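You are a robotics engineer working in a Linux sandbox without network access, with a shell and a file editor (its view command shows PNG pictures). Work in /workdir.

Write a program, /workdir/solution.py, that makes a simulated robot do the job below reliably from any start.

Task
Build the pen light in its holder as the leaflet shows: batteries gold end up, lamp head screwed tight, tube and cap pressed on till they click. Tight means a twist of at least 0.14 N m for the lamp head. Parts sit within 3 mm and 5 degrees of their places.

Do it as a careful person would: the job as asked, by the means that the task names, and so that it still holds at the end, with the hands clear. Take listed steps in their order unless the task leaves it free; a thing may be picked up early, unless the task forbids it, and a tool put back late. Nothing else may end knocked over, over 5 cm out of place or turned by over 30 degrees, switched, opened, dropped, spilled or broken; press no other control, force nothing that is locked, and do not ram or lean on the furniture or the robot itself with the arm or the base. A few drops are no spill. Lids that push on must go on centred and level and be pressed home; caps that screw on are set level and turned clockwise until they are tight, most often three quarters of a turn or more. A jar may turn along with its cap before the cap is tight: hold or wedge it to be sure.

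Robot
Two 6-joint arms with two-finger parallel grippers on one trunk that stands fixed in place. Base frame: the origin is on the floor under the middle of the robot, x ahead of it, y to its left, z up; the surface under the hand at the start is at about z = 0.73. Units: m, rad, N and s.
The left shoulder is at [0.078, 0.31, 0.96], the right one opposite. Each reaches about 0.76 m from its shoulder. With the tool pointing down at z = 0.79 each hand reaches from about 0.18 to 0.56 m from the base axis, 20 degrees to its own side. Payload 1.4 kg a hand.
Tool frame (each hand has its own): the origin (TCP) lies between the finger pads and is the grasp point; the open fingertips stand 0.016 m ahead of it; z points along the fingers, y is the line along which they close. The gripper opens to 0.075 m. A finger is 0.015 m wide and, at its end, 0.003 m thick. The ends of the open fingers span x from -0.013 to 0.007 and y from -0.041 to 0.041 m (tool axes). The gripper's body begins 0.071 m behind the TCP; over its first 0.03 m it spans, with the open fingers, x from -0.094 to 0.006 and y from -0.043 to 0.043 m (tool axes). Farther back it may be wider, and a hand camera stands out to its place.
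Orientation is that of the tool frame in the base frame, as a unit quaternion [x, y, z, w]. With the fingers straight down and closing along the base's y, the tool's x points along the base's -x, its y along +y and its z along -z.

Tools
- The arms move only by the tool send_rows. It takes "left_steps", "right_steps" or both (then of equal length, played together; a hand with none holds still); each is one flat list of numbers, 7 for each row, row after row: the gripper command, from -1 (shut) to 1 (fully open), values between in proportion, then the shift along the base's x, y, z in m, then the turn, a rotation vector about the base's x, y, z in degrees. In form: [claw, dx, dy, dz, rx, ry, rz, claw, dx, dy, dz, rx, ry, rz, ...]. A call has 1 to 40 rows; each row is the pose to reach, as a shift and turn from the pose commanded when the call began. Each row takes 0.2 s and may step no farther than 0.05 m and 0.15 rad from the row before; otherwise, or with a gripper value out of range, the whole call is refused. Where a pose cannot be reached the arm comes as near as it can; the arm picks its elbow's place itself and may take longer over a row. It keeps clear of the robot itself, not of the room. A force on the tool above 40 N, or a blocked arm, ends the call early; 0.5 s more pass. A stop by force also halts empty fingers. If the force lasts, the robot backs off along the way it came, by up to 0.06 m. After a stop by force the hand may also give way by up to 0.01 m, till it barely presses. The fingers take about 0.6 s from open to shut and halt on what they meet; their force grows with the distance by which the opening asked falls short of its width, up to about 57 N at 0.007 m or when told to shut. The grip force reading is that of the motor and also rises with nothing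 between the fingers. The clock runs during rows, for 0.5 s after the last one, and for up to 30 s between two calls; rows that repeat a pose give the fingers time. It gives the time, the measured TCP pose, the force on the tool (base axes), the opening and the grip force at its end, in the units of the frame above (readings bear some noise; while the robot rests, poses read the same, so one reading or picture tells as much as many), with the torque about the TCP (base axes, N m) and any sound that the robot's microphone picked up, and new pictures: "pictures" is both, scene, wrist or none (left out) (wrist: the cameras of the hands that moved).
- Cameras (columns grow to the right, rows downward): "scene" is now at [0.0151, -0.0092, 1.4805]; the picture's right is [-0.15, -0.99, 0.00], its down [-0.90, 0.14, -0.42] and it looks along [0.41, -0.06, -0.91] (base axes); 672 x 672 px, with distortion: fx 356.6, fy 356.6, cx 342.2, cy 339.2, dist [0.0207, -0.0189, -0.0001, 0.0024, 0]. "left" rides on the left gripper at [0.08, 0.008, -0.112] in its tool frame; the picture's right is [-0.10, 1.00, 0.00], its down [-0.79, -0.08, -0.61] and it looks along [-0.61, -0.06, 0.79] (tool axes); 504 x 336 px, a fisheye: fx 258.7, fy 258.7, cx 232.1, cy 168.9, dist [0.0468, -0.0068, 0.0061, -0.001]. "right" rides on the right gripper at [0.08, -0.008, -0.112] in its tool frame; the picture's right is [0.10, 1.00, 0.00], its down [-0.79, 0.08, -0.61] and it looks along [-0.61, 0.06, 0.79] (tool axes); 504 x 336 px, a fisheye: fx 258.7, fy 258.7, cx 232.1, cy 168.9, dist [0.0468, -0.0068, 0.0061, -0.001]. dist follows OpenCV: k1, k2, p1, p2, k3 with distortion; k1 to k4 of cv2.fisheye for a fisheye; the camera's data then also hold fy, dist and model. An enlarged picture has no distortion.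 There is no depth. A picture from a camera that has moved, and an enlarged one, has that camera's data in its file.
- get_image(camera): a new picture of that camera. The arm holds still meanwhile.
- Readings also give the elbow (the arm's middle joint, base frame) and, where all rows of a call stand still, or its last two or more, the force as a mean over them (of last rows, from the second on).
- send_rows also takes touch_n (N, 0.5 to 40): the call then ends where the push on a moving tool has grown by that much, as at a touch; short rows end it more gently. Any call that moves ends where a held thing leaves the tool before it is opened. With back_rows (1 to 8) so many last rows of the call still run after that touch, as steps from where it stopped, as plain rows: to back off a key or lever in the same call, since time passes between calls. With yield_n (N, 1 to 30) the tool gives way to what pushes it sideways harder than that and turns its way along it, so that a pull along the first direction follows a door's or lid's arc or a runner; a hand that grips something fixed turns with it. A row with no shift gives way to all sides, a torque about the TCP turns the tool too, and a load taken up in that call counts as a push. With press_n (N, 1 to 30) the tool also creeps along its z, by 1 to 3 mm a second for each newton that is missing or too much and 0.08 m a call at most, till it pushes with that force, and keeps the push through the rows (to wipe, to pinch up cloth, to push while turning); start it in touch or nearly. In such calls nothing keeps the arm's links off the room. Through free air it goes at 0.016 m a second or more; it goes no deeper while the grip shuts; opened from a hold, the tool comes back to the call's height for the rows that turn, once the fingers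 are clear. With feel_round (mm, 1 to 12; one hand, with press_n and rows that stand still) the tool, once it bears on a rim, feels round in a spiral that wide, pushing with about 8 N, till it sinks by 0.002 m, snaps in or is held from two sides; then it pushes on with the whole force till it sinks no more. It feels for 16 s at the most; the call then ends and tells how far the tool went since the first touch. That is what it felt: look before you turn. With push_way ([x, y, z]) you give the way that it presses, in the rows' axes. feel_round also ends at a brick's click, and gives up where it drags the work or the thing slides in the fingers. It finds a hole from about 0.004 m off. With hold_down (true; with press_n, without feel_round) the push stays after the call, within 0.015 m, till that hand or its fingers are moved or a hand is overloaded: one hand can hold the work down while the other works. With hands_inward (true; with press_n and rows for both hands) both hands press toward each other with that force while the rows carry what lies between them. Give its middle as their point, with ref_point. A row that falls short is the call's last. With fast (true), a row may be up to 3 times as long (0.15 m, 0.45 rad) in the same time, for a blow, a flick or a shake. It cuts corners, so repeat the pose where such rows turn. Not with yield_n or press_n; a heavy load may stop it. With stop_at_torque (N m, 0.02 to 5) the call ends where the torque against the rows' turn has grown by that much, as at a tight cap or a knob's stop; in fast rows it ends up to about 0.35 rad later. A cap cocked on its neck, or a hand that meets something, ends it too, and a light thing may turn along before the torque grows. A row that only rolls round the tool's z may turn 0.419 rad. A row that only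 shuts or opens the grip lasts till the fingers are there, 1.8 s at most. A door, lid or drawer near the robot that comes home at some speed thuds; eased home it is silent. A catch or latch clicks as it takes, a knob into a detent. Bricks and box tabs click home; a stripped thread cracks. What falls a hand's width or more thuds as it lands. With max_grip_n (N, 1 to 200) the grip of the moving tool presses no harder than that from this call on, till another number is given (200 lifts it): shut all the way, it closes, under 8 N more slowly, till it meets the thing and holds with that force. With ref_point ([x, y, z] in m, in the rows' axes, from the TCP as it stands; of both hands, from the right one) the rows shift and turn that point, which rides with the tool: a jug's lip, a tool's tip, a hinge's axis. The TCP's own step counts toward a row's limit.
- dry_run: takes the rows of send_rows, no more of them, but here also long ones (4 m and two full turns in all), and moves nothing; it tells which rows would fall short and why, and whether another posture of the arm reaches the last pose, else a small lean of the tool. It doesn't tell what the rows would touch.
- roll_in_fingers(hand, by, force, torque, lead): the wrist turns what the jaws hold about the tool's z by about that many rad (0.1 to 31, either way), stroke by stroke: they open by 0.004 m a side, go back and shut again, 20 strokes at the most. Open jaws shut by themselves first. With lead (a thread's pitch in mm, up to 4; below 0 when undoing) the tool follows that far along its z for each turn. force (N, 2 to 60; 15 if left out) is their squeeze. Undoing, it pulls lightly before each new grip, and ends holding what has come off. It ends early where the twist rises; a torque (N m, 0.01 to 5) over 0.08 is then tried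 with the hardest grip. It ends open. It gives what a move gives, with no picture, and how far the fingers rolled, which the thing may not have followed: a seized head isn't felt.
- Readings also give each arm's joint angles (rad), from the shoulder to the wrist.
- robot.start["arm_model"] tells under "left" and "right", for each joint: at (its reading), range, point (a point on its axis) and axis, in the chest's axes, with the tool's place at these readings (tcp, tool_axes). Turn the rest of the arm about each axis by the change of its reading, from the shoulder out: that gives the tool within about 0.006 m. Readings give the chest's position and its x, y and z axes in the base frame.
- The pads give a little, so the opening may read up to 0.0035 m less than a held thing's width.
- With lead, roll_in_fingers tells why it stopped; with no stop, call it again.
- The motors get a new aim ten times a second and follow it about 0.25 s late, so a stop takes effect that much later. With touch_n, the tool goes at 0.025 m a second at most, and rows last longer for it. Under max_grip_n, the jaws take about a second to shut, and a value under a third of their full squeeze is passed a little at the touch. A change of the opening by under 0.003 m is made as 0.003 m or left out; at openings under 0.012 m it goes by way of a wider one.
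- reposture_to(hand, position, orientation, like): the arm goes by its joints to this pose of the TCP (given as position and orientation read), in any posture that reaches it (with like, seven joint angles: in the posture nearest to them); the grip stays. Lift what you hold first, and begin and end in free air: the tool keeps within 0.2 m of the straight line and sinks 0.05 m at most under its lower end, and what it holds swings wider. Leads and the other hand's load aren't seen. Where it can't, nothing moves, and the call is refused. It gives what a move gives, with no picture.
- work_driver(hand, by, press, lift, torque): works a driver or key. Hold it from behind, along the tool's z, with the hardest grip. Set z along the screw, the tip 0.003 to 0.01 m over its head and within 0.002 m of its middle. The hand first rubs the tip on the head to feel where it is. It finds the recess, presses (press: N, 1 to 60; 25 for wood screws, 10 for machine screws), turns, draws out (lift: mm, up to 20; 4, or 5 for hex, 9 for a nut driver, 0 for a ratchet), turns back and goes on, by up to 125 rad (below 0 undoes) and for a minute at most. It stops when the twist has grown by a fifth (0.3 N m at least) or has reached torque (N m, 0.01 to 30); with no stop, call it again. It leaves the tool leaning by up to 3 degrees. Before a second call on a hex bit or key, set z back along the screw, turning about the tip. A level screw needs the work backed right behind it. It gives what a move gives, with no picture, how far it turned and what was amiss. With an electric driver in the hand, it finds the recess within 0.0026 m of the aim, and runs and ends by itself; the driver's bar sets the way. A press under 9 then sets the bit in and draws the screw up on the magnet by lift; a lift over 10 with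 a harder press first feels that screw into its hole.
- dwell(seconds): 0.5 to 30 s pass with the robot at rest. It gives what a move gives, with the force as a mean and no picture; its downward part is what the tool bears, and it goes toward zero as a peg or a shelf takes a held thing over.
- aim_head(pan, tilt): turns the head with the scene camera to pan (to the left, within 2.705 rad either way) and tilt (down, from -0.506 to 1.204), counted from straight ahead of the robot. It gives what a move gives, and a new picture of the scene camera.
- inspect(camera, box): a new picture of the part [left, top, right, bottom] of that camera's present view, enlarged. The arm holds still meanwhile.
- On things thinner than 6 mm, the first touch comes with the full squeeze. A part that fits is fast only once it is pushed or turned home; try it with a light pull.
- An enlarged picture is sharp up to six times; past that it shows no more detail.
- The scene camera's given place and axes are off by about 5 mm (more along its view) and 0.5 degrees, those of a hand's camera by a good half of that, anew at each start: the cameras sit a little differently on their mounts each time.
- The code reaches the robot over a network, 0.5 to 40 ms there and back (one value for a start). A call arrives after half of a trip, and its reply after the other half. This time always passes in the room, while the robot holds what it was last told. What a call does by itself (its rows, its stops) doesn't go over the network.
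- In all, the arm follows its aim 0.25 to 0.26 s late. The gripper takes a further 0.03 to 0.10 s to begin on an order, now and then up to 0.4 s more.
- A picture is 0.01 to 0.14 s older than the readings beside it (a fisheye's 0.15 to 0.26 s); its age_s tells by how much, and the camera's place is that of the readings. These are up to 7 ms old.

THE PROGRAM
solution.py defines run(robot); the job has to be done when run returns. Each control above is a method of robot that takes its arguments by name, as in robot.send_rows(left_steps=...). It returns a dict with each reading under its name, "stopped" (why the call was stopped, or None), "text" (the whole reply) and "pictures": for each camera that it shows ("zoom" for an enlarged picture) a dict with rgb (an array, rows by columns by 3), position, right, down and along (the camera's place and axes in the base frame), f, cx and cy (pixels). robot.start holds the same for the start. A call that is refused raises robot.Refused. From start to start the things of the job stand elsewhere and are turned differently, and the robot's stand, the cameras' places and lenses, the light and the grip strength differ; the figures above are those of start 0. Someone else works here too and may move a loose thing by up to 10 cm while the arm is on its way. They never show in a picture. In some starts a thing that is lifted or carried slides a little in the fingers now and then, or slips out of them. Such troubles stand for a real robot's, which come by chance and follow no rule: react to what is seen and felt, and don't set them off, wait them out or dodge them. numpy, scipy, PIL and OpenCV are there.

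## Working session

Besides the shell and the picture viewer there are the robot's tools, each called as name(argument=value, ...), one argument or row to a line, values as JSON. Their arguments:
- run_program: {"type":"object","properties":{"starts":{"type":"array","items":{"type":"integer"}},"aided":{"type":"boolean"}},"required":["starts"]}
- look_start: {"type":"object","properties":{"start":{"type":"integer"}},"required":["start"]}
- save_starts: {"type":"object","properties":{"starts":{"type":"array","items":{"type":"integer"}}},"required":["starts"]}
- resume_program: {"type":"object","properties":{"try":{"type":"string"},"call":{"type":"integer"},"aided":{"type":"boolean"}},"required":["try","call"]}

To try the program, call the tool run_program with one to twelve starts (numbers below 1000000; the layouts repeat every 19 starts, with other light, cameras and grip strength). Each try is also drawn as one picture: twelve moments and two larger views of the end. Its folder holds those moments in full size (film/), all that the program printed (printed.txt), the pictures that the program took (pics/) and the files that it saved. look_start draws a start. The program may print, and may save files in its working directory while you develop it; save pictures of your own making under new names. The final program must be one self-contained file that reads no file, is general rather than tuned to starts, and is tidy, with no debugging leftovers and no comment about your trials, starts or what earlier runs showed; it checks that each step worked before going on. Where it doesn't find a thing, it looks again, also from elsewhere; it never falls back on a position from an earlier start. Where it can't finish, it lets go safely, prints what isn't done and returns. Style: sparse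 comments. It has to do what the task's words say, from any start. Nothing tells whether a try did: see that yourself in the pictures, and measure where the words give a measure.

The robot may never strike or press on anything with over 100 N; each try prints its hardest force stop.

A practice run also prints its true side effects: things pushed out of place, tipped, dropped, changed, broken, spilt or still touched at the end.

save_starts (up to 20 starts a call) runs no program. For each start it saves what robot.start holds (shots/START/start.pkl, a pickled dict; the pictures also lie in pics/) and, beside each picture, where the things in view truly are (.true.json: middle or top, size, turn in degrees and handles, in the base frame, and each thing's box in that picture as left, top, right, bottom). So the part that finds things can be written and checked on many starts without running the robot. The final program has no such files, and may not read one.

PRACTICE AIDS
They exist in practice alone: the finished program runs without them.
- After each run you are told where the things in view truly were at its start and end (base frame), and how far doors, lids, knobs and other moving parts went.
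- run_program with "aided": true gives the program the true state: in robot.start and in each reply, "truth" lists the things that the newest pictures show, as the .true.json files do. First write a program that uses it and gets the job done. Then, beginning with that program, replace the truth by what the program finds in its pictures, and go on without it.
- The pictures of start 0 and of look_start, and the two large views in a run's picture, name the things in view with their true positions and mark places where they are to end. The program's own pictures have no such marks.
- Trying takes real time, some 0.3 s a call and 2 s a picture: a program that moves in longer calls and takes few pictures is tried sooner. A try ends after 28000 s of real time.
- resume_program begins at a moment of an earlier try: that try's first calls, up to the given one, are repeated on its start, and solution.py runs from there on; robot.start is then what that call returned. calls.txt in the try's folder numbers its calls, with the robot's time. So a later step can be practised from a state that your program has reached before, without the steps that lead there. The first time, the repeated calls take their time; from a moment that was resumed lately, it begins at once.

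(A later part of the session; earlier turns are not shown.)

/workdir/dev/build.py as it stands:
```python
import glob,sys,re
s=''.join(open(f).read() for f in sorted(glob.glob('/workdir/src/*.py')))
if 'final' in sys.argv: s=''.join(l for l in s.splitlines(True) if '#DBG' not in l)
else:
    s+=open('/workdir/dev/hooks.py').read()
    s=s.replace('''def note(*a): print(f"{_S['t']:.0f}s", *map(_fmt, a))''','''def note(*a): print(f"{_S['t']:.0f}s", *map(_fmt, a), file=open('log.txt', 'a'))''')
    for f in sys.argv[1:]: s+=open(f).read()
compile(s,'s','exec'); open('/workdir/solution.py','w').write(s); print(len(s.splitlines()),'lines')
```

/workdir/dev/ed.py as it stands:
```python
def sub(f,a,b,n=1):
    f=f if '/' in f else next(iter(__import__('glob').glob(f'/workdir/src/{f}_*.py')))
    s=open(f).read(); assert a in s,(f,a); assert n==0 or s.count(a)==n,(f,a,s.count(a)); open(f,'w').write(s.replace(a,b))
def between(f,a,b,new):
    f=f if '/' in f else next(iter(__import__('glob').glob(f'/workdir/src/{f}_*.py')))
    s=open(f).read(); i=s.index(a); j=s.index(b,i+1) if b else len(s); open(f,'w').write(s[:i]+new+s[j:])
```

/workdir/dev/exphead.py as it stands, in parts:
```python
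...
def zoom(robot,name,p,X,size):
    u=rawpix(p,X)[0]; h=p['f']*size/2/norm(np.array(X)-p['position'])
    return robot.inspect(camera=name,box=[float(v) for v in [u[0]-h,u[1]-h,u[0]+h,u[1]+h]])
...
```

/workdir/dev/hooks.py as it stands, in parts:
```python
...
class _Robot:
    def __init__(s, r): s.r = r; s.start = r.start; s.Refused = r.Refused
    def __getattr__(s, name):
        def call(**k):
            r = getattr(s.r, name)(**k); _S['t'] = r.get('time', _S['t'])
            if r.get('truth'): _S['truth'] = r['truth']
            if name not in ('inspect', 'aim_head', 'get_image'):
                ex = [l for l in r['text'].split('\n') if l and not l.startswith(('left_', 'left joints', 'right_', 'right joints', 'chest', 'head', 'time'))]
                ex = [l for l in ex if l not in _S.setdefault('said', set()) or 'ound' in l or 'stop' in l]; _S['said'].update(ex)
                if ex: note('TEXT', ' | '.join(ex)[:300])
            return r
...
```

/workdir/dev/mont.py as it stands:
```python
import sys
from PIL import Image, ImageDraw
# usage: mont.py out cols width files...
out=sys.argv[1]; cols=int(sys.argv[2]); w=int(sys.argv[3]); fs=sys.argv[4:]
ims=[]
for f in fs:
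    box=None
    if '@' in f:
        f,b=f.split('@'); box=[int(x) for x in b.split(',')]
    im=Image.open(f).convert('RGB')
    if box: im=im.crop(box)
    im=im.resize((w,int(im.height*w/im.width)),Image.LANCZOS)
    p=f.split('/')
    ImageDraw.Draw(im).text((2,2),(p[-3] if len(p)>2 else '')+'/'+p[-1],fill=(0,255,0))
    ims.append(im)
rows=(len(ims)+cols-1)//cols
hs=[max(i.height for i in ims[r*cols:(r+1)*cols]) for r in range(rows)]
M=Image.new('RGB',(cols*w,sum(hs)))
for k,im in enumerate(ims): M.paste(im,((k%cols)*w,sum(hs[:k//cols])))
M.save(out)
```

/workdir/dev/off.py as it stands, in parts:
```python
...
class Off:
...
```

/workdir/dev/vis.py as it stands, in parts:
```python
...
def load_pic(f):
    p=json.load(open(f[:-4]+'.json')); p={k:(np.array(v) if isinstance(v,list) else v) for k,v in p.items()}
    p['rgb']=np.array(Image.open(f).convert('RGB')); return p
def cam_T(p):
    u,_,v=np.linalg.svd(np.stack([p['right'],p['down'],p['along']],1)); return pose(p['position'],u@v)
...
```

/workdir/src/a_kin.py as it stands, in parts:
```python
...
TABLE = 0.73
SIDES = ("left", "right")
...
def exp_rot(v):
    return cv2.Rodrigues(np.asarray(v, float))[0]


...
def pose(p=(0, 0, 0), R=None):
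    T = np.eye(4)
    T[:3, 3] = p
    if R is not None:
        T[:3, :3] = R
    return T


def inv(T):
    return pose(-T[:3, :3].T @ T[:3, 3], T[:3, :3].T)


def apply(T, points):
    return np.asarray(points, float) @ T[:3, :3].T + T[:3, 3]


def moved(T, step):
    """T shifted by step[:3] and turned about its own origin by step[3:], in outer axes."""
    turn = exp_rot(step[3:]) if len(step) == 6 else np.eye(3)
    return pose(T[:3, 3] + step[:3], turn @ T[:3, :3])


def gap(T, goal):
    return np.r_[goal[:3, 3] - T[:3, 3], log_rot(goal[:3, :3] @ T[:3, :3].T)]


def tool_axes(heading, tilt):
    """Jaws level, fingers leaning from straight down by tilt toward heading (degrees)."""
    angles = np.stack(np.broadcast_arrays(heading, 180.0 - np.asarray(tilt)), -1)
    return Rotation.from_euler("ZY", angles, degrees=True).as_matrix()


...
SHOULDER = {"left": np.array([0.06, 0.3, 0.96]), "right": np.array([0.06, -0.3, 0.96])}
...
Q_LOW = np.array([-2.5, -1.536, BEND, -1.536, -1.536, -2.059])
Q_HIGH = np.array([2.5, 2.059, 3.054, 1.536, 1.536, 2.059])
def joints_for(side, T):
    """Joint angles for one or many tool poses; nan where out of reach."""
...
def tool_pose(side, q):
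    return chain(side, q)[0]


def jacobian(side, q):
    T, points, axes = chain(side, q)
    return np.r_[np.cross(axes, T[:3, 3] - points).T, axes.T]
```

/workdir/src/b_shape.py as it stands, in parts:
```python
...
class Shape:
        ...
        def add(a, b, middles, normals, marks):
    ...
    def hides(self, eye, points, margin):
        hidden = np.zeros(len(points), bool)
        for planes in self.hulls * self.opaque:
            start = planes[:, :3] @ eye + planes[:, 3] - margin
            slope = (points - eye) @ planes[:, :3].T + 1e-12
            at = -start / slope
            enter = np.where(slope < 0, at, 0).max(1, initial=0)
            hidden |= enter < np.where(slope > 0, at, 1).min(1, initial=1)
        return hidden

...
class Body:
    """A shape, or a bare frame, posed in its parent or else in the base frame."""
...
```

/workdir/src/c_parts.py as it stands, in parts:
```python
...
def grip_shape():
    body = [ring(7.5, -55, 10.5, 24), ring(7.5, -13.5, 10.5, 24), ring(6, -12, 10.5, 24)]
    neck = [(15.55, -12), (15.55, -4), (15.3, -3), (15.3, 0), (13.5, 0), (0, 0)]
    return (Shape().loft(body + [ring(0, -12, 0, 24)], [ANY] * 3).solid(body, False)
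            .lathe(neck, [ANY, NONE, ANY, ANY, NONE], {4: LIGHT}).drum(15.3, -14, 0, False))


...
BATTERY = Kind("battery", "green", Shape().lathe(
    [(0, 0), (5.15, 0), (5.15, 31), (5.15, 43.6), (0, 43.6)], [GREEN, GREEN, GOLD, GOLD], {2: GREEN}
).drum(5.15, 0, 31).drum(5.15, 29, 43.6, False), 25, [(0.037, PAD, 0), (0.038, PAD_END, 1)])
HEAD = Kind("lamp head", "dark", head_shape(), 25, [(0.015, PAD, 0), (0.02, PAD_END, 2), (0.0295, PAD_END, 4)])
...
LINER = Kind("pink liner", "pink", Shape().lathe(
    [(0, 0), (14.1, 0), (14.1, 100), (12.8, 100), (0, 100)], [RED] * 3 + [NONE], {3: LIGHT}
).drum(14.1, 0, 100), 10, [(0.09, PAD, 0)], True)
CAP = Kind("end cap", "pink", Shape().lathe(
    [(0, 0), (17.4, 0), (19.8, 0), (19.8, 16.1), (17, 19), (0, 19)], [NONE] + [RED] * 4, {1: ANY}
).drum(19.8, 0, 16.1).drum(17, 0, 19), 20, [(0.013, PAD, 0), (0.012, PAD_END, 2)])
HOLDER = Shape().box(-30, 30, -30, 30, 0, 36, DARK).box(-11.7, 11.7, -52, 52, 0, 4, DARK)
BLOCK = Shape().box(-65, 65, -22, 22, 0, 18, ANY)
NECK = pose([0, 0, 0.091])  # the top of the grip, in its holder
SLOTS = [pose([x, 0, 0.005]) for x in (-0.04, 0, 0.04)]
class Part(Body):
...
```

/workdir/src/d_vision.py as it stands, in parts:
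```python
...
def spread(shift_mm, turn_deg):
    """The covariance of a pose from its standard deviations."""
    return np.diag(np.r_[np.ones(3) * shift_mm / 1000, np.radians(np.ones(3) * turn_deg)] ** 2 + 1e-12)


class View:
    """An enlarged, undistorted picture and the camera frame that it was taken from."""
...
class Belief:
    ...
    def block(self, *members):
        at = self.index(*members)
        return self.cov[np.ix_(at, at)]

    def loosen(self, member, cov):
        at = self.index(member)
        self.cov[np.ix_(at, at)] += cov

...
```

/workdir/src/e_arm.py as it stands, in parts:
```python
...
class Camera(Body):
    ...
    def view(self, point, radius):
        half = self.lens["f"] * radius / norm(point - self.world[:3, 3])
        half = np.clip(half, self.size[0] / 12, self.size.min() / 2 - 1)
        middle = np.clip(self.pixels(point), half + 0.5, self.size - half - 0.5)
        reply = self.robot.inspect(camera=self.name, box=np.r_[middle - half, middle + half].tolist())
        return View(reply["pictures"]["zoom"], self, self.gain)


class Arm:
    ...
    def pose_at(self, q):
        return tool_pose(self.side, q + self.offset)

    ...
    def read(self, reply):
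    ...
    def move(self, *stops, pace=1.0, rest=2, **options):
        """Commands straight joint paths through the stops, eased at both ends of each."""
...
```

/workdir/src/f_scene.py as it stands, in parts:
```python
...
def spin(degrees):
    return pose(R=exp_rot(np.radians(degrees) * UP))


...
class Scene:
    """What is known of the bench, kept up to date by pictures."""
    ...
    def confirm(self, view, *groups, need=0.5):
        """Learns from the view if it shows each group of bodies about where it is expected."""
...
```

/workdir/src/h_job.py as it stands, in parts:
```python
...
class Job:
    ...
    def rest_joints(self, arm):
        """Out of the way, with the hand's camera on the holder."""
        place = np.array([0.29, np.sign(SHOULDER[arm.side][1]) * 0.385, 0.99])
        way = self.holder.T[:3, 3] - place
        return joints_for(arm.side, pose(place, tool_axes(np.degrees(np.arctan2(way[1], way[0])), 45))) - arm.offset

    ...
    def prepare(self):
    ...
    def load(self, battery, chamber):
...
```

run_program(
  starts=[0,2],
)

```text
start 0: the program ran to its end; ended at 24 s after 17 calls; force stops 0; side effects: none; picture: runs/015_start0/film.png
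truly, at the start (base frame, m): slim battery middle [0.447, 0.026, 0.757], turned -97.0 degrees; slim battery middle [0.443, -0.014, 0.757], turned -97.0 degrees; slim battery middle [0.438, -0.054, 0.757], turned -97.0 degrees; pink liner middle [0.33, -0.195, 0.78], turned -147.0 degrees; lamp head middle [0.513, 0.167, 0.748], turned -172.0 degrees; clear tube middle [0.607, 0.007, 0.747], turned 142.0 degrees; end cap middle [0.674, -0.224, 0.739], turned -150.0 degrees; battery block middle [0.443, -0.014, 0.739], turned -97.0 degrees; pen light grip middle [0.535, -0.15, 0.777], turned -90.0 degrees; blue liner middle [0.49, -0.38, 0.79], turned -90.0 degrees; small parcel middle [0.555, 0.32, 0.76], turned -6.0 degrees; peg block middle [0.535, -0.38, 0.744], turned -90.0 degrees
truly, at the end (base frame, m): slim battery middle [0.447, 0.026, 0.757], turned -97.0 degrees; slim battery middle [0.443, -0.014, 0.757], turned -97.0 degrees; slim battery middle [0.438, -0.054, 0.757], turned -97.0 degrees; pink liner middle [0.33, -0.195, 0.78], turned -147.0 degrees; lamp head middle [0.513, 0.167, 0.748], turned -172.0 degrees; clear tube middle [0.607, 0.007, 0.747], turned 142.0 degrees; end cap middle [0.674, -0.224, 0.739], turned -150.0 degrees; battery block middle [0.443, -0.014, 0.739], turned -97.0 degrees; pen light grip middle [0.535, -0.15, 0.777], turned -90.0 degrees; blue liner middle [0.49, -0.38, 0.79], turned -90.0 degrees; peg block middle [0.535, -0.38, 0.744], turned -90.0 degrees; small parcel middle [0.555, 0.32, 0.76], turned -6.0 degrees; small parcel middle [0.575, -0.63, 0.76], turned 7.0 degrees
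Traceback (most recent call last):
  File "solution.py", line 1208, in run
    try: _run(_Robot(robot))
         ~~~~^^^^^^^^^^^^^^^
  File "solution.py", line 1152, in run
    job.load(battery, chamber)
    ~~~~~~~~^^^^^^^^^^^^^^^^^^
  File "solution.py", line 1130, in load
    self.take(arm, battery, grasp, start)
    ~~~~~~~~~^^^^^^^^^^^^^^^^^^^^^^^^^^^^
  File "solution.py", line 1081, in take
    raise Setback(f"the {kind.name} is not where it was")
<run_path>.Setback: the battery is not where it was

start 2: the program ran to its end; ended at 26 s after 17 calls; force stops 0; side effects: none; picture: runs/015_start2/film.png
truly, at the start (base frame, m): slim battery middle [0.459, 0.2, 0.757], turned -81.0 degrees; slim battery middle [0.466, 0.16, 0.757], turned -81.0 degrees; slim battery middle [0.472, 0.121, 0.757], turned -81.0 degrees; pink liner middle [0.642, -0.197, 0.78], turned 102.0 degrees; lamp head middle [0.639, 0.11, 0.748], turned 146.0 degrees; clear tube middle [0.551, 0.131, 0.747], turned 11.0 degrees; end cap middle [0.363, 0.077, 0.739], turned 20.0 degrees; battery block middle [0.466, 0.16, 0.739], turned -81.0 degrees; blue liner middle [0.49, -0.23, 0.79], turned -90.0 degrees; pen light grip middle [0.535, 0.0, 0.777], turned -90.0 degrees; small parcel middle [0.575, -0.48, 0.76], turned 7.0 degrees; peg block middle [0.535, -0.23, 0.744], turned -90.0 degrees; small parcel middle [0.555, 0.47, 0.76], turned -6.0 degrees
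truly, at the end (base frame, m): slim battery middle [0.459, 0.2, 0.757], turned -81.0 degrees; slim battery middle [0.466, 0.16, 0.757], turned -81.0 degrees; slim battery middle [0.472, 0.121, 0.757], turned -81.0 degrees; pink liner middle [0.642, -0.197, 0.78], turned 102.0 degrees; lamp head middle [0.639, 0.11, 0.748], turned 146.0 degrees; clear tube middle [0.551, 0.131, 0.747], turned 11.0 degrees; end cap middle [0.363, 0.077, 0.739], turned 20.0 degrees; battery block middle [0.466, 0.16, 0.739], turned -81.0 degrees; pen light grip middle [0.535, 0.0, 0.777], turned -90.0 degrees; leaflet middle [0.81, 0.068, 0.863], turned -97.0 degrees; blue liner middle [0.49, -0.23, 0.79], turned -90.0 degrees; small parcel middle [0.555, 0.47, 0.76], turned -6.0 degrees; peg block middle [0.535, -0.23, 0.744], turned -90.0 degrees; small parcel middle [0.765, 0.44, 0.76], turned -82.0 degrees
Traceback (most recent call last):
  File "solution.py", line 1208, in run
    try: _run(_Robot(robot))
         ~~~~^^^^^^^^^^^^^^^
  File "solution.py", line 1152, in run
    job.load(battery, chamber)
    ~~~~~~~~^^^^^^^^^^^^^^^^^^
  File "solution.py", line 1130, in load
    self.take(arm, battery, grasp, start)
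    ~~~~~~~~~^^^^^^^^^^^^^^^^^^^^^^^^^^^^
  File "solution.py", line 1081, in take
    raise Setback(f"the {kind.name} is not where it was")
<run_path>.Setback: the battery is not where it was
```

```bash
cd /workdir && ls runs/015_start0; cat runs/015_start0/log.txt runs/015_start2/log.txt; cd runs; python3 ../dev/mont.py ../tmp/a.png 3 560 015_start0/v001.jpg 015_start0/v009.jpg 015_start0/v010.jpg 015_start0/v011.jpg 015_start2/v009.jpg 015_start2/v011.jpg
```

```text
calls.txt
film
film.png
log.txt
pics
printed.txt
solution.py
v001.jpg
v002.jpg
v003.jpg
v004.jpg
v005.jpg
v006.jpg
v007.jpg
v008.jpg
v009.jpg
v010.jpg
v011.jpg
1s    v1 l  0.00/20 [0.0 0.0 0.0] chi 0 REJECTED
5s    v2 r  0.00/20 [0.0 0.0 0.0] chi 0 REJECTED
10s    v3 s liner 1.00/196 [0.7 -0.4 -1.0] chi 0 
10s    v4 s  0.96/269 [-3.7 -0.0 2.9] chi 2 
10s    v5 s  0.96/350 [-5.7 0.7 0.5] chi 3 
10s    v6 s  head 0.92/206 [-2.5 -0.5 0.7] chi 1 
10s    v7 s  tube 0.89/330 [3.8 -5.7 0.4] chi 4 
10s    v8 s d cap 1.00/64 [-1.8 -0.7 -0.2] chi 0 
10s    v9 l liner 0.00/20 [0.0 0.0 0.0] chi 0 REJECTED
10s    v10 r liner 0.00/20 [0.0 0.0 0.0] chi 0 REJECTED
24s    v11 l ttery 0.00/20 [0.0 0.0 0.0] chi 0 REJECTED
24s cpu 5
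1s    v1 l  0.00/20 [0.0 0.0 0.0] chi 0 REJECTED
6s    v2 r  0.00/20 [0.0 0.0 0.0] chi 0 REJECTED
10s    v3 s liner 0.95/196 [1.4 -1.5 -4.2] chi 1 
10s    v4 s  0.92/293 [-2.2 -0.8 0.4] chi 11 
10s    v5 s  0.97/350 [-6.1 -0.8 -0.7] chi 12 
10s    v6 s  head 0.91/195 [-3.2 -0.7 0.5] chi 1 
10s    v7 s  tube 0.70/306 [8.6 -1.2 0.8] chi 8 
10s    v8 s d cap 0.98/64 [-0.8 -0.4 -0.1] chi 0 
10s    v9 l liner 0.00/20 [0.0 0.0 0.0] chi 0 REJECTED
10s    v10 r liner 0.00/20 [0.0 0.0 0.0] chi 0 REJECTED
26s    v11 r ttery 0.00/20 [0.0 0.0 0.0] chi 0 REJECTED
26s cpu 6
```

View /workdir/tmp/a.png

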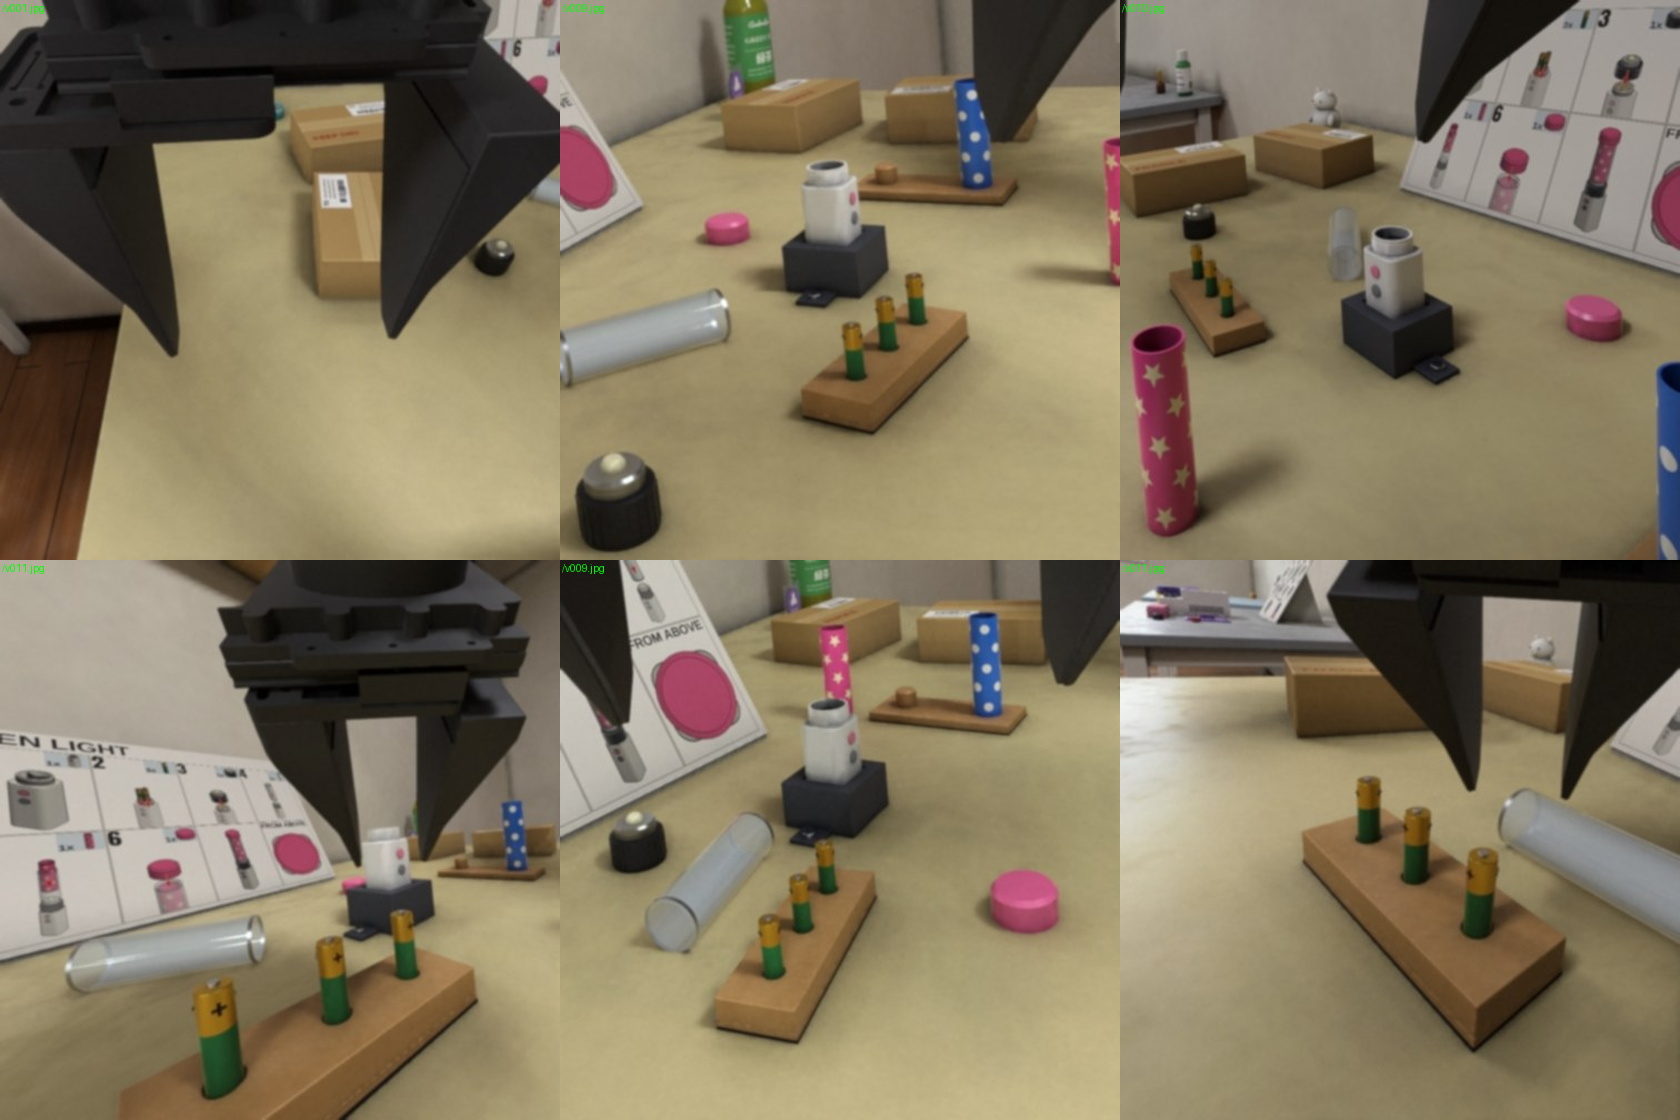

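```bash
cd /workdir && python3 - <<'E'
exec(open('dev/ed.py').read())
sub('b','hidden |= enter < np.where(slope > 0, at, 1).min(1, initial=1)','hidden |= (enter > 0) & (enter < np.where(slope > 0, at, 1).min(1, initial=1))')
E
python3 dev/build.py
```

```text
1210 lines
```

run_program(
  starts=[0],
)

```text
start 0: the program ran to its end; ended at 23 s after 17 calls; force stops 0; side effects: none; picture: runs/016_start0/film.png
truly, at the start (base frame, m): slim battery middle [0.447, 0.026, 0.757], turned -97.0 degrees; slim battery middle [0.443, -0.014, 0.757], turned -97.0 degrees; slim battery middle [0.438, -0.054, 0.757], turned -97.0 degrees; pink liner middle [0.33, -0.195, 0.78], turned -147.0 degrees; lamp head middle [0.513, 0.167, 0.748], turned -172.0 degrees; clear tube middle [0.607, 0.007, 0.747], turned 142.0 degrees; end cap middle [0.674, -0.224, 0.739], turned -150.0 degrees; battery block middle [0.443, -0.014, 0.739], turned -97.0 degrees; pen light grip middle [0.535, -0.15, 0.777], turned -90.0 degrees; blue liner middle [0.49, -0.38, 0.79], turned -90.0 degrees; small parcel middle [0.555, 0.32, 0.76], turned -6.0 degrees; peg block middle [0.535, -0.38, 0.744], turned -90.0 degrees
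truly, at the end (base frame, m): slim battery middle [0.447, 0.026, 0.757], turned -97.0 degrees; slim battery middle [0.443, -0.014, 0.757], turned -97.0 degrees; slim battery middle [0.438, -0.054, 0.757], turned -97.0 degrees; pink liner middle [0.33, -0.195, 0.78], turned -147.0 degrees; lamp head middle [0.513, 0.167, 0.748], turned -172.0 degrees; clear tube middle [0.607, 0.007, 0.747], turned 142.0 degrees; end cap middle [0.674, -0.224, 0.739], turned -150.0 degrees; pen light grip middle [0.535, -0.15, 0.777], turned -90.0 degrees; battery block middle [0.443, -0.014, 0.739], turned -97.0 degrees; blue liner middle [0.49, -0.38, 0.79], turned -90.0 degrees; peg block middle [0.535, -0.38, 0.744], turned -90.0 degrees; small parcel middle [0.555, 0.32, 0.76], turned -6.0 degrees; leaflet middle [0.9, -0.077, 0.863], turned -88.0 degrees
Traceback (most recent call last):
  File "solution.py", line 1208, in run
    try: _run(_Robot(robot))
         ~~~~^^^^^^^^^^^^^^^
  File "solution.py", line 1152, in run
    job.load(battery, chamber)
    ~~~~~~~~^^^^^^^^^^^^^^^^^^
  File "solution.py", line 1130, in load
    self.take(arm, battery, grasp, start)
    ~~~~~~~~~^^^^^^^^^^^^^^^^^^^^^^^^^^^^
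  File "solution.py", line 1081, in take
    raise Setback(f"the {kind.name} is not where it was")
<run_path>.Setback: the battery is not where it was
```

```bash
cd /workdir && cat runs/016_start0/log.txt | grep -v ' s ' | head -70
```

```text
1s    v1 l  0.95/146 [2.7 -0.9 4.3] chi 6 
5s    v2 r  0.97/144 [5.0 2.4 -1.9] chi 9 
10s    v9 l liner 0.90/1171 [-3.5 -6.6 6.1] chi 3 
10s    v10 r liner 0.88/1328 [0.9 -40.6 -21.9] chi 23 
23s    v11 r ttery 0.09/270 [6.0 -6.1 2.0] chi 3 REJECTED
23s cpu 6
```

```bash
cd /workdir && cat > dev/m <<'E'
#!/bin/bash
# m START n n n ... : montage of overlays of the newest run of that start
d=$(ls -d /workdir/runs/*_start$1 | tail -1); shift; f=""
for n in "$@"; do case $n in *:*) f="$f $(ls -d /workdir/runs/*_start${n%:*} | tail -1)/v$(printf %03d ${n#*:}).jpg";; *) f="$f $d/v$(printf %03d $n).jpg";; esac; done
c=$#; [ $c -gt 4 ] && c=$(( ($#+1)/2 )); [ $c -gt 4 ] && c=4
python3 /workdir/dev/mont.py /workdir/tmp/a.png $c ${W:-420} $f
E
cat > dev/l <<'E'
#!/bin/bash
cat $(ls -d /workdir/runs/*_start$1 | tail -1)/log.txt
E
chmod +x dev/m dev/l; dev/m 0 10 11
```

```text
(no output)
```

View /workdir/tmp/a.png

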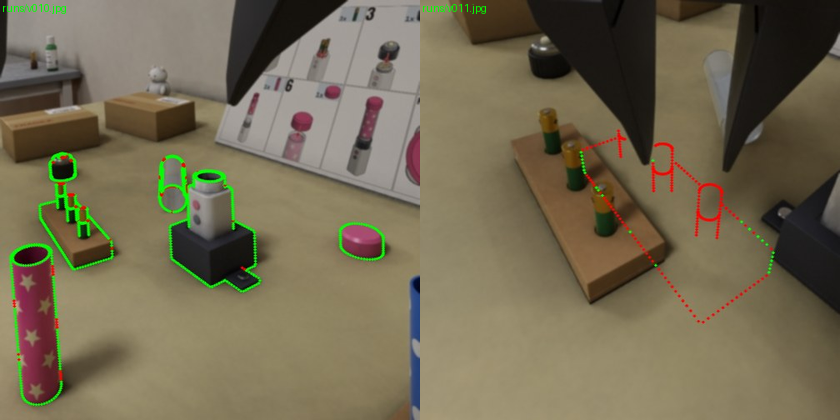

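```bash
cd /workdir && python3 - <<'E'
exec(open('dev/ed.py').read())
sub('dev/hooks.py',"""            if r.get('truth')""","""            _pk.dump((name, k, {**r, 'pictures': {c: {**p, 'rgb': None} for c, p in r.get('pictures', {}).items()}}), open('replies.pkl', 'ab'))
            if r.get('truth')""")
sub('dev/hooks.py',"s.Refused = r.Refused","s.Refused = r.Refused; _pk.dump(dict(r.start), open('replies.pkl', 'wb'))")
E
ls runs/016_start0/pics/*zoom.json | tail -2; cut -c1-150 runs/016_start0/calls.txt | tail -7; cat > tmp/t.py <<'E'
exec(open('/workdir/dev/off.py').read().split("if __name__")[0])
fs=sorted(glob.glob('runs/016_start0/pics/*zoom.png'))
st=pickle.load(open('shots/0/start.pkl','rb')); S=Scene(Off(0)); a=S.arms[1]; M=a.camera.T.copy()
for f in [fs[1]]+fs[-2:]:
    p=load_pic(f); T=cam_T(p)@inv(M); print(f[-12:],joints_for('right',T)*57.3,T[:3,3]*1e3,p['f'],p['cx'],p['cy'],p.get('age_s'),p['rgb'].shape)
print(a.q*57.3)
E
python3 tmp/t.py
```

```text
runs/016_start0/pics/015_zoom.json
runs/016_start0/pics/020_zoom.json
11 13.5 s inspect
12 14.1 s inspect
13 14.8 s inspect
14 15.4 s inspect
15 17.8 s send_rows
16 23.4 s send_rows
17 23.4 s inspect
004_zoom.png [27.4  9.6 95.8 74.6  0.7 26.9] [ 296.  -153.3  972.9] 369.5 254.3 234.3 0.184 (504, 504, 3)
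015_zoom.png [-40.2  -4.1 110.3  80.2  43.5 -98.9] [ 292.9 -388.4  988.9] 557.1 361.8 455.4 0.17 (504, 504, 3)
020_zoom.png [ 31.1  33.8  95.   27.   -0.1 -11.9] [454.2 -72.9 836. ] 438.4 178.7 353.2 0.178 (504, 504, 3)
[27.4  9.6 95.8 74.6  0.7 26.9]
```

```bash
cd /workdir && cat > tmp/t.py <<'E'
exec(open('/workdir/dev/off.py').read().split("if __name__")[0])
fs=sorted(glob.glob('runs/016_start0/pics/*zoom.png'))
S=Scene(Off(0)); a=S.arms[1]; M=a.camera.T.copy()
def at(f):
    p=load_pic(f); q=joints_for('right',cam_T(p)@inv(M)); a.read({'right_joint angles':[q[0],q[1],0,q[2],q[3],np.pi/2-q[4],q[5]],'right_width':.075 if f!=fs[-1] else .03}); return View(p,a.camera,a.camera.gain)
print(S.confirm(at(fs[1]),a.fingers),gap(M,a.camera.T)*U)
c=spread([.5,.5,.1],[.2,.2,.5])
H=S.add(Body(HOLDER,pose([.535,-.15,TABLE])),c); S.add(Body(grip_shape(),NECK,H),spread(.3,.5))
b=S.add(Body(BLOCK,pose([.443,-.014,TABLE])@spin(-97)),c); B=[S.add(Part(BATTERY,T,b),spread(.4,1)) for T in SLOTS]
for K,xy in ((LINER,(.33,-.195)),(HEAD,(.513,.167)),(CAP,(.674,-.224))): S.add(Part(K,pose([*xy,TABLE])),c)
def st(): print(a.offset*57.3,np.sqrt(np.diag(S.belief.block(a)))*57.3,gap(a.pose_at(a.q),a.hand.T)*U,np.sqrt(np.diag(S.belief.block(a.hand)))*U)
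v=at(fs[-2]); print(S.confirm(v,list(S.things))); st()
v=at(fs[-1]); st(); T=a.hand.T; S.belief.loosen(a.hand,spread(10,2)); print(S.confirm(v,[b]+B)); print(gap(T,a.hand.T)*U,(joints_for('right',a.hand.T)-a.q)*57.3)
E
python3 tmp/t.py
```

```text
True [ 4.9 -2.2 -2.1  0.1  0.1 -0.1]
True
[ 1.8  3.5 -2.   2.8  2.7  4.3] [0.5 0.6 0.8 0.8 0.4 0.9] [ 4.2  0.8  0.3  0.2 -0.   0.1] [0.9 0.8 0.6 0.2 0.2 0.2]
[ 1.8  3.5 -2.   2.8  2.7  4.3] [0.5 0.6 0.8 0.8 0.4 0.9] [ 0.  0.  0.  0. -0.  0.] [3.4 5.5 4.3 0.7 0.6 0.7]
True
[ 22.3 -36.   10.4  -3.    0.6   0.5] [-2.9  4.3 -6.4  8.6  2.2 -1.4]
```

```bash
cd /workdir && cat > dev/exp7.py <<'E'

def _run(robot):
    job = Job(robot); job.prepare(); rng = np.random.default_rng(2); S = job.scene; out = []
    for arm in S.arms:
        n = 0; Q = []
        while len(Q) < 22:
            p = np.array([rng.uniform(.3, .62), rng.uniform(-.4, .4), rng.uniform(.9, 1.02)]); w = job.holder.T[:3, 3] - p
            T = pose(p, tool_axes(np.degrees(np.arctan2(w[1], w[0])) + rng.normal() * 15, rng.uniform(0, 55)) @ exp_rot([0, 0, rng.normal() * .2])); q = joints_for(arm.side, T)
            c = apply(inv(T @ arm.camera.T), job.holder.middle)
            if ((q > Q_LOW + .15) & (q < Q_HIGH - .12)).all() and abs(q[4]) < 1.2 and abs(c[1] / c[2]) < .55 and c[2] > 0: Q.append(q)
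        Q.append(arm.q)
        while Q:
            q = Q.pop(int(np.argmin([np.abs(x - arm.q).sum() for x in Q]))); arm.move(q)
            S.belief.loosen(arm.hand, spread(8, 1.3))
            ok = S.confirm(arm.camera.view(job.holder.middle, 0.25), list(S.things))
            if ok: out.append((arm.side, arm.q, arm.aim, arm.camera.world, arm.camera.T, job.holder.T, job.block.T))
        arm.move(job.rest_joints(arm))
    _pk.dump(out, open('cal.pkl', 'wb'))
E
python3 dev/build.py dev/exp7.py && python3 dev/mock.py
```

```text
1229 lines
9s    v6 s d cap 1.00/64 [1.2 -1.2 0.0] chi 0 
117s cpu 6
```

run_program(
  starts=[0,1],
)

```text
start 0: the program ran to its end; ended at 150 s after 108 calls; force stops 0; side effects: none; picture: runs/017_start0/film.png
truly, at the start (base frame, m): slim battery middle [0.447, 0.026, 0.757], turned -97.0 degrees; slim battery middle [0.443, -0.014, 0.757], turned -97.0 degrees; slim battery middle [0.438, -0.054, 0.757], turned -97.0 degrees; pink liner middle [0.33, -0.195, 0.78], turned -147.0 degrees; lamp head middle [0.513, 0.167, 0.748], turned -172.0 degrees; clear tube middle [0.607, 0.007, 0.747], turned 142.0 degrees; end cap middle [0.674, -0.224, 0.739], turned -150.0 degrees; battery block middle [0.443, -0.014, 0.739], turned -97.0 degrees; pen light grip middle [0.535, -0.15, 0.777], turned -90.0 degrees; blue liner middle [0.49, -0.38, 0.79], turned -90.0 degrees; small parcel middle [0.555, 0.32, 0.76], turned -6.0 degrees; peg block middle [0.535, -0.38, 0.744], turned -90.0 degrees
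truly, at the end (base frame, m): slim battery middle [0.447, 0.026, 0.757], turned -97.0 degrees; slim battery middle [0.443, -0.014, 0.757], turned -97.0 degrees; slim battery middle [0.438, -0.054, 0.757], turned -97.0 degrees; pink liner middle [0.33, -0.195, 0.78], turned -147.0 degrees; lamp head middle [0.513, 0.167, 0.748], turned -172.0 degrees; clear tube middle [0.607, 0.007, 0.747], turned 142.0 degrees; end cap middle [0.674, -0.224, 0.739], turned -150.0 degrees; blue liner middle [0.49, -0.38, 0.79], turned -90.0 degrees; peg block middle [0.535, -0.38, 0.744], turned -90.0 degrees; small parcel middle [0.555, 0.32, 0.76], turned -6.0 degrees; pen light grip middle [0.535, -0.15, 0.777], turned -90.0 degrees; small parcel middle [0.575, -0.63, 0.76], turned 7.0 degrees

start 1: the program ran to its end; ended at 146 s after 108 calls; force stops 0; side effects: none; picture: runs/017_start1/film.png
truly, at the start (base frame, m): slim battery middle [0.383, 0.116, 0.757], turned -73.0 degrees; slim battery middle [0.394, 0.077, 0.757], turned -73.0 degrees; slim battery middle [0.406, 0.039, 0.757], turned -73.0 degrees; pink liner middle [0.563, -0.323, 0.78], turned 175.0 degrees; lamp head middle [0.523, 0.13, 0.748], turned -32.0 degrees; clear tube middle [0.548, -0.12, 0.747], turned -70.0 degrees; end cap middle [0.399, -0.115, 0.739], turned -66.0 degrees; battery block middle [0.394, 0.077, 0.739], turned -73.0 degrees; blue liner middle [0.49, -0.23, 0.79], turned -90.0 degrees; small parcel middle [0.575, -0.48, 0.76], turned 7.0 degrees; pen light grip middle [0.535, 0.0, 0.777], turned -90.0 degrees; peg block middle [0.535, -0.23, 0.744], turned -90.0 degrees
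truly, at the end (base frame, m): slim battery middle [0.383, 0.116, 0.757], turned -73.0 degrees; slim battery middle [0.394, 0.077, 0.757], turned -73.0 degrees; slim battery middle [0.406, 0.039, 0.757], turned -73.0 degrees; pink liner middle [0.563, -0.323, 0.78], turned 175.0 degrees; lamp head middle [0.523, 0.13, 0.748], turned -32.0 degrees; clear tube middle [0.548, -0.12, 0.747], turned -70.0 degrees; end cap middle [0.399, -0.115, 0.739], turned -66.0 degrees; blue liner middle [0.49, -0.23, 0.79], turned -90.0 degrees; small parcel middle [0.555, 0.47, 0.76], turned -6.0 degrees; small parcel middle [0.575, -0.48, 0.76], turned 7.0 degrees; peg block middle [0.535, -0.23, 0.744], turned -90.0 degrees; battery block middle [0.394, 0.077, 0.739], turned -73.0 degrees
```

```bash
cd /workdir && for s in 0 1; do dev/l $s | awk '{printf "%s%s ", $5, ($NF=="REJECTED"?"R":"")}' | sed 's#/[0-9]*##g'; echo; done; cat > dev/an10.py <<'E'
exec(open('/workdir/dev/off.py').read().split("if __name__")[0])
from scipy.optimize import least_squares
for n in (0,1):
  L=pickle.load(open(f'runs/017_start{n}/cal.pkl','rb'))
  for s in SIDES:
    D=[l for l in L if l[0]==s]; Hf=L[-1][5]
    for name,nk in (('offs',0),('+gain',1),('+base',2),('+both',3)):
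        def res(x):
            r=[]
            for _,q,aim,C,M,H,B in D:
                qq=q+x[:6]+(x[12:18]*(q-[0,.5,1.6,.6,0,0]) if nk&1 else 0)
                T=tool_pose(s,qq)@moved(D[-1][4],x[6:12])
                if nk&2: T=moved(pose(SHOULDER[s]),x[18:24])@pose(-SHOULDER[s])@T
                r.append(gap(T,Hf@inv(H)@C)*U/[1,1,1,.15,.15,.15])
            return np.r_[np.ravel(r),x[:6]/.1,x[6:12]*U/[1,1,1,.25,.25,.25],x[12:18]/.05,x[18:24]*U/[5,5,5,1,1,1]]
        o=least_squares(res,np.zeros(24),loss='soft_l1'); r=o.fun[:-24].reshape(-1,6)*[1,1,1,.15,.15,.15]
        print(n,s,len(D),name,'rms',np.round(r.std(0),2).tolist(),'off',o.x[:6]*57.3,*(['gain%',o.x[12:18]*100] if nk&1 else []),*(['base',o.x[18:]*U] if nk&2 else []))
E
python3 dev/an10.py
```

```text
[2.7 [5.0 1.00 [-0.0 [-7.5 0.92 0.90 cap 0.90 0.90 0.90 0.90 0.90 0.86 0.87 0.83 0.87 0.87 0.85 0.90 0.87 0.86 0.91 0.91 0.91 0.86 0.95 0.92 0.84 0.85 0.96 0.95 0.94 0.90 0.91 0.90 0.93 0.95 0.90 0.92 0.94 0.90 0.93 0.93 0.93 0.91 0.94 0.94 0.88 0.96 0.93 0.94 0.90 0.94 0.95 0.85  
[-1.1 [1.4 0.96 [-2.5 [-9.8 0.94 0.93 cap 0.92 0.83 0.93 0.94 0.91 0.93 0.92 0.93 0.89 0.91 0.94 0.94 0.95 0.94 0.94 0.94 0.94 0.95 0.95 0.95 0.94 0.86 0.87 0.87 0.93 0.82 0.73 0.75 0.78 0.82 0.81 0.88 0.85 0.81 0.80 0.82 0.85 0.87 0.89 0.93 0.91 0.93 0.91 0.92 0.87 0.90 0.93 0.86  
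0 left 23 offs rms [1.06, 0.93, 1.34, 0.22, 0.23, 0.2] off [-0.7 -0.1 -0.1 -0.9 -0.2  2.1]
0 left 23 +gain rms [1.12, 0.9, 1.13, 0.21, 0.13, 0.15] off [-0.7 -0.2 -0.3 -0.5 -0.2  2.3] gain% [-0.2 -0.5 -0.9 -1.8 -0.2 -0.4]
0 left 23 +base rms [0.98, 0.76, 0.65, 0.2, 0.16, 0.18] off [-1.   0.2  0.  -1.3 -0.5  1.6] base [ 1.   4.  -0.1  0.3 -0.6 -0. ]
0 left 23 +both rms [0.93, 0.76, 0.54, 0.14, 0.13, 0.12] off [-0.9  0.5 -0.3 -0.6 -0.6  1.9] gain% [-0.3 -0.1 -0.4 -1.3 -1.  -0.4] base [ 0.7  2.5 -1.4  0.1 -0.9 -0. ]
0 right 23 offs rms [1.85, 3.19, 5.29, 0.26, 0.3, 0.23] off [-2.5  3.2 -3.7  7.5  1.6 -0.1]
0 right 23 +gain rms [1.44, 2.61, 4.46, 0.29, 0.32, 0.27] off [-2.2  3.5 -4.1  6.9  1.7 -0.2] gain% [-1.8  0.1  1.5  1.1  0.5 -0.9]
0 right 23 +base rms [1.51, 1.39, 0.96, 0.24, 0.26, 0.22] off [-1.7  0.6  0.   6.7  1.6  0.7] base [20.9 -1.3 -4.7  0.2 -0.6 -0. ]
0 right 23 +both rms [1.51, 1.42, 0.84, 0.19, 0.19, 0.19] off [-1.6  1.  -0.1  7.7  1.6  0.8] gain% [-0.1  0.4 -0.3 -1.5 -1.8 -0.2] base [22.8 -1.  -6.8  0.4 -1.3 -0. ]
1 left 23 offs rms [2.16, 2.92, 4.02, 0.14, 0.22, 0.23] off [-0.1 -2.4  2.9 -5.  -0.5 -2.6]
1 left 23 +gain rms [1.63, 2.59, 3.03, 0.24, 0.21, 0.25] off [ 0.  -2.8  3.1 -4.3 -0.5 -2.5] gain% [ 0.6 -0.6 -2.5 -1.9 -0.6 -0.1]
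1 left 23 +base rms [0.63, 0.73, 0.66, 0.15, 0.17, 0.19] off [-0.6  0.  -0.  -4.4 -0.3 -2.9] base [-14.9  11.1   2.1  -0.4  -0.1  -0. ]
1 left 23 +both rms [0.58, 0.73, 0.69, 0.12, 0.14, 0.16] off [-0.6  0.2 -0.3 -3.9 -0.4 -2.7] gain% [-0.4  0.3 -0.2 -0.8 -0.8 -0.3] base [-14.7  10.1   0.8  -0.5  -0.4  -0. ]
1 right 23 offs rms [1.04, 1.11, 1.48, 0.22, 0.24, 0.25] off [ 0.1 -0.6  0.6 -1.4  0.   0. ]
1 right 23 +gain rms [1.1, 1.05, 1.32, 0.21, 0.2, 0.23] off [-0.  -0.6  0.5 -1.  -0.   0. ] gain% [ 0.3  0.6 -0.1 -1.2  0.2 -0.2]
1 right 23 +base rms [0.81, 0.83, 0.64, 0.17, 0.16, 0.24] off [-0.5  0.5  0.4 -1.9  0.5 -0.4] base [-5.2  2.3  2.5 -0.3 -0.8 -0. ]
1 right 23 +both rms [0.79, 0.87, 0.58, 0.13, 0.14, 0.22] off [-0.5  0.6  0.2 -1.2  0.4 -0.4] gain% [-0.1  0.4 -0.3 -1.1 -0.5 -0.2] base [-4.4  3.   0.2 -0.1 -1.  -0. ]
```

```bash
cd /workdir && cat > dev/an11.py <<'E'
exec(open('/workdir/dev/off.py').read().split("if __name__")[0])
from scipy.optimize import least_squares
for n,hy in ((0,-.15),(1,0)):
  L=pickle.load(open(f'runs/017_start{n}/cal.pkl','rb')); S=Scene(Off(n)); print('holder est',gap(pose([.535,hy,TABLE]),L[-1][5])*U)
  for a in S.arms:
    s=a.side; D=[l for l in L if l[0]==s]; Hf=pose([.535,hy,TABLE])
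    def res(x):
        r=[]
        for _,q,aim,C,M,H,B in D:
            T=pose(x[12:15])@tool_pose(s,q+x[:6]+x[15:21]*np.sign(aim-q)+np.r_[0,x[21:24]*jacobian(s,q)[2,1:4],0,0])@moved(D[-1][4],x[6:12])
            r.append(gap(T,Hf@inv(H)@C)*U/[1,1,1,.15,.15,.15])
        return np.r_[np.ravel(r),x[:6]/.1,x[6:12]*U/[1,1,1,.25,.25,.25],x[12:15]/.03,x[15:21]/.005,x[21:]/.05]
    o=least_squares(res,np.zeros(24)); r=o.fun[:-24].reshape(-1,6)*[1,1,1,.15,.15,.15]
    print(n,s,'rms',np.round(r.std(0),2).tolist(),'off',o.x[:6]*57.3,'base',o.x[12:15]*1e3,'at start',gap(tool_pose(s,a.q),tool_pose(s,a.q+o.x[:6]))[:3]*1e3,'\n   cam',o.x[6:12]*U,'lash',o.x[15:21]*1e3,'flex',o.x[21:]*1e3)
E
python3 dev/an11.py
```

```text
holder est [-1.4 -6.2 -0.2  0.1  0.1 -1. ]
0 left rms [0.7, 0.59, 1.02, 0.2, 0.11, 0.14] off [ 0.1 -0.2 -0.7 -0.7 -0.2  1.9] base [-7.6  0.6 -3.5] at start [4.9 4.2 3. ] 
   cam [-1.   0.6 -0.6 -0.  -0.3 -0.1] lash [-2.6 -1.7 -0.5 -1.8 -2.1 -1.7] flex [-10.5   4.4 -71.3]
0 right rms [1.33, 1.18, 1.14, 0.27, 0.17, 0.13] off [-0.5 -0.1 -0.9  7.6  1.6  1. ] base [24.9 -4.4 -9. ] at start [-25.5  -9.8  11.1] 
   cam [-0.   0.7 -1.3  0.1 -0.4 -0.1] lash [-3.2 -1.1 -0.7 -1.6 -1.4 -3.3] flex [ -7.4  -2.5 -46.2]
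holder est [ 3.3  1.2  0.  -0.   0.1 -0.4]
1 left rms [0.62, 0.55, 0.54, 0.1, 0.13, 0.13] off [-0.1 -0.4  0.8 -4.4 -0.6 -3. ] base [-19.7   6.3   0.8] at start [ 12.5 -10.8  -3.7] 
   cam [-1.5 -0.  -0.2 -0.3 -0.2 -0. ] lash [-2.7 -0.5 -0.3 -0.8 -2.4 -1.5] flex [ -3.1  55.4 -73.3]
1 right rms [0.48, 0.64, 1.13, 0.16, 0.15, 0.14] off [-0.3  0.1 -0.7 -1.3  0.  -0.8] base [-9.2  0.8  0.7] at start [ 7.1 -6.   1.7] 
   cam [-0.6 -0.8  0.3 -0.1 -0.3  0.1] lash [-3.1 -0.6 -1.4 -2.5 -2.4 -2.8] flex [  1.3 -33.4 -14.6]
```

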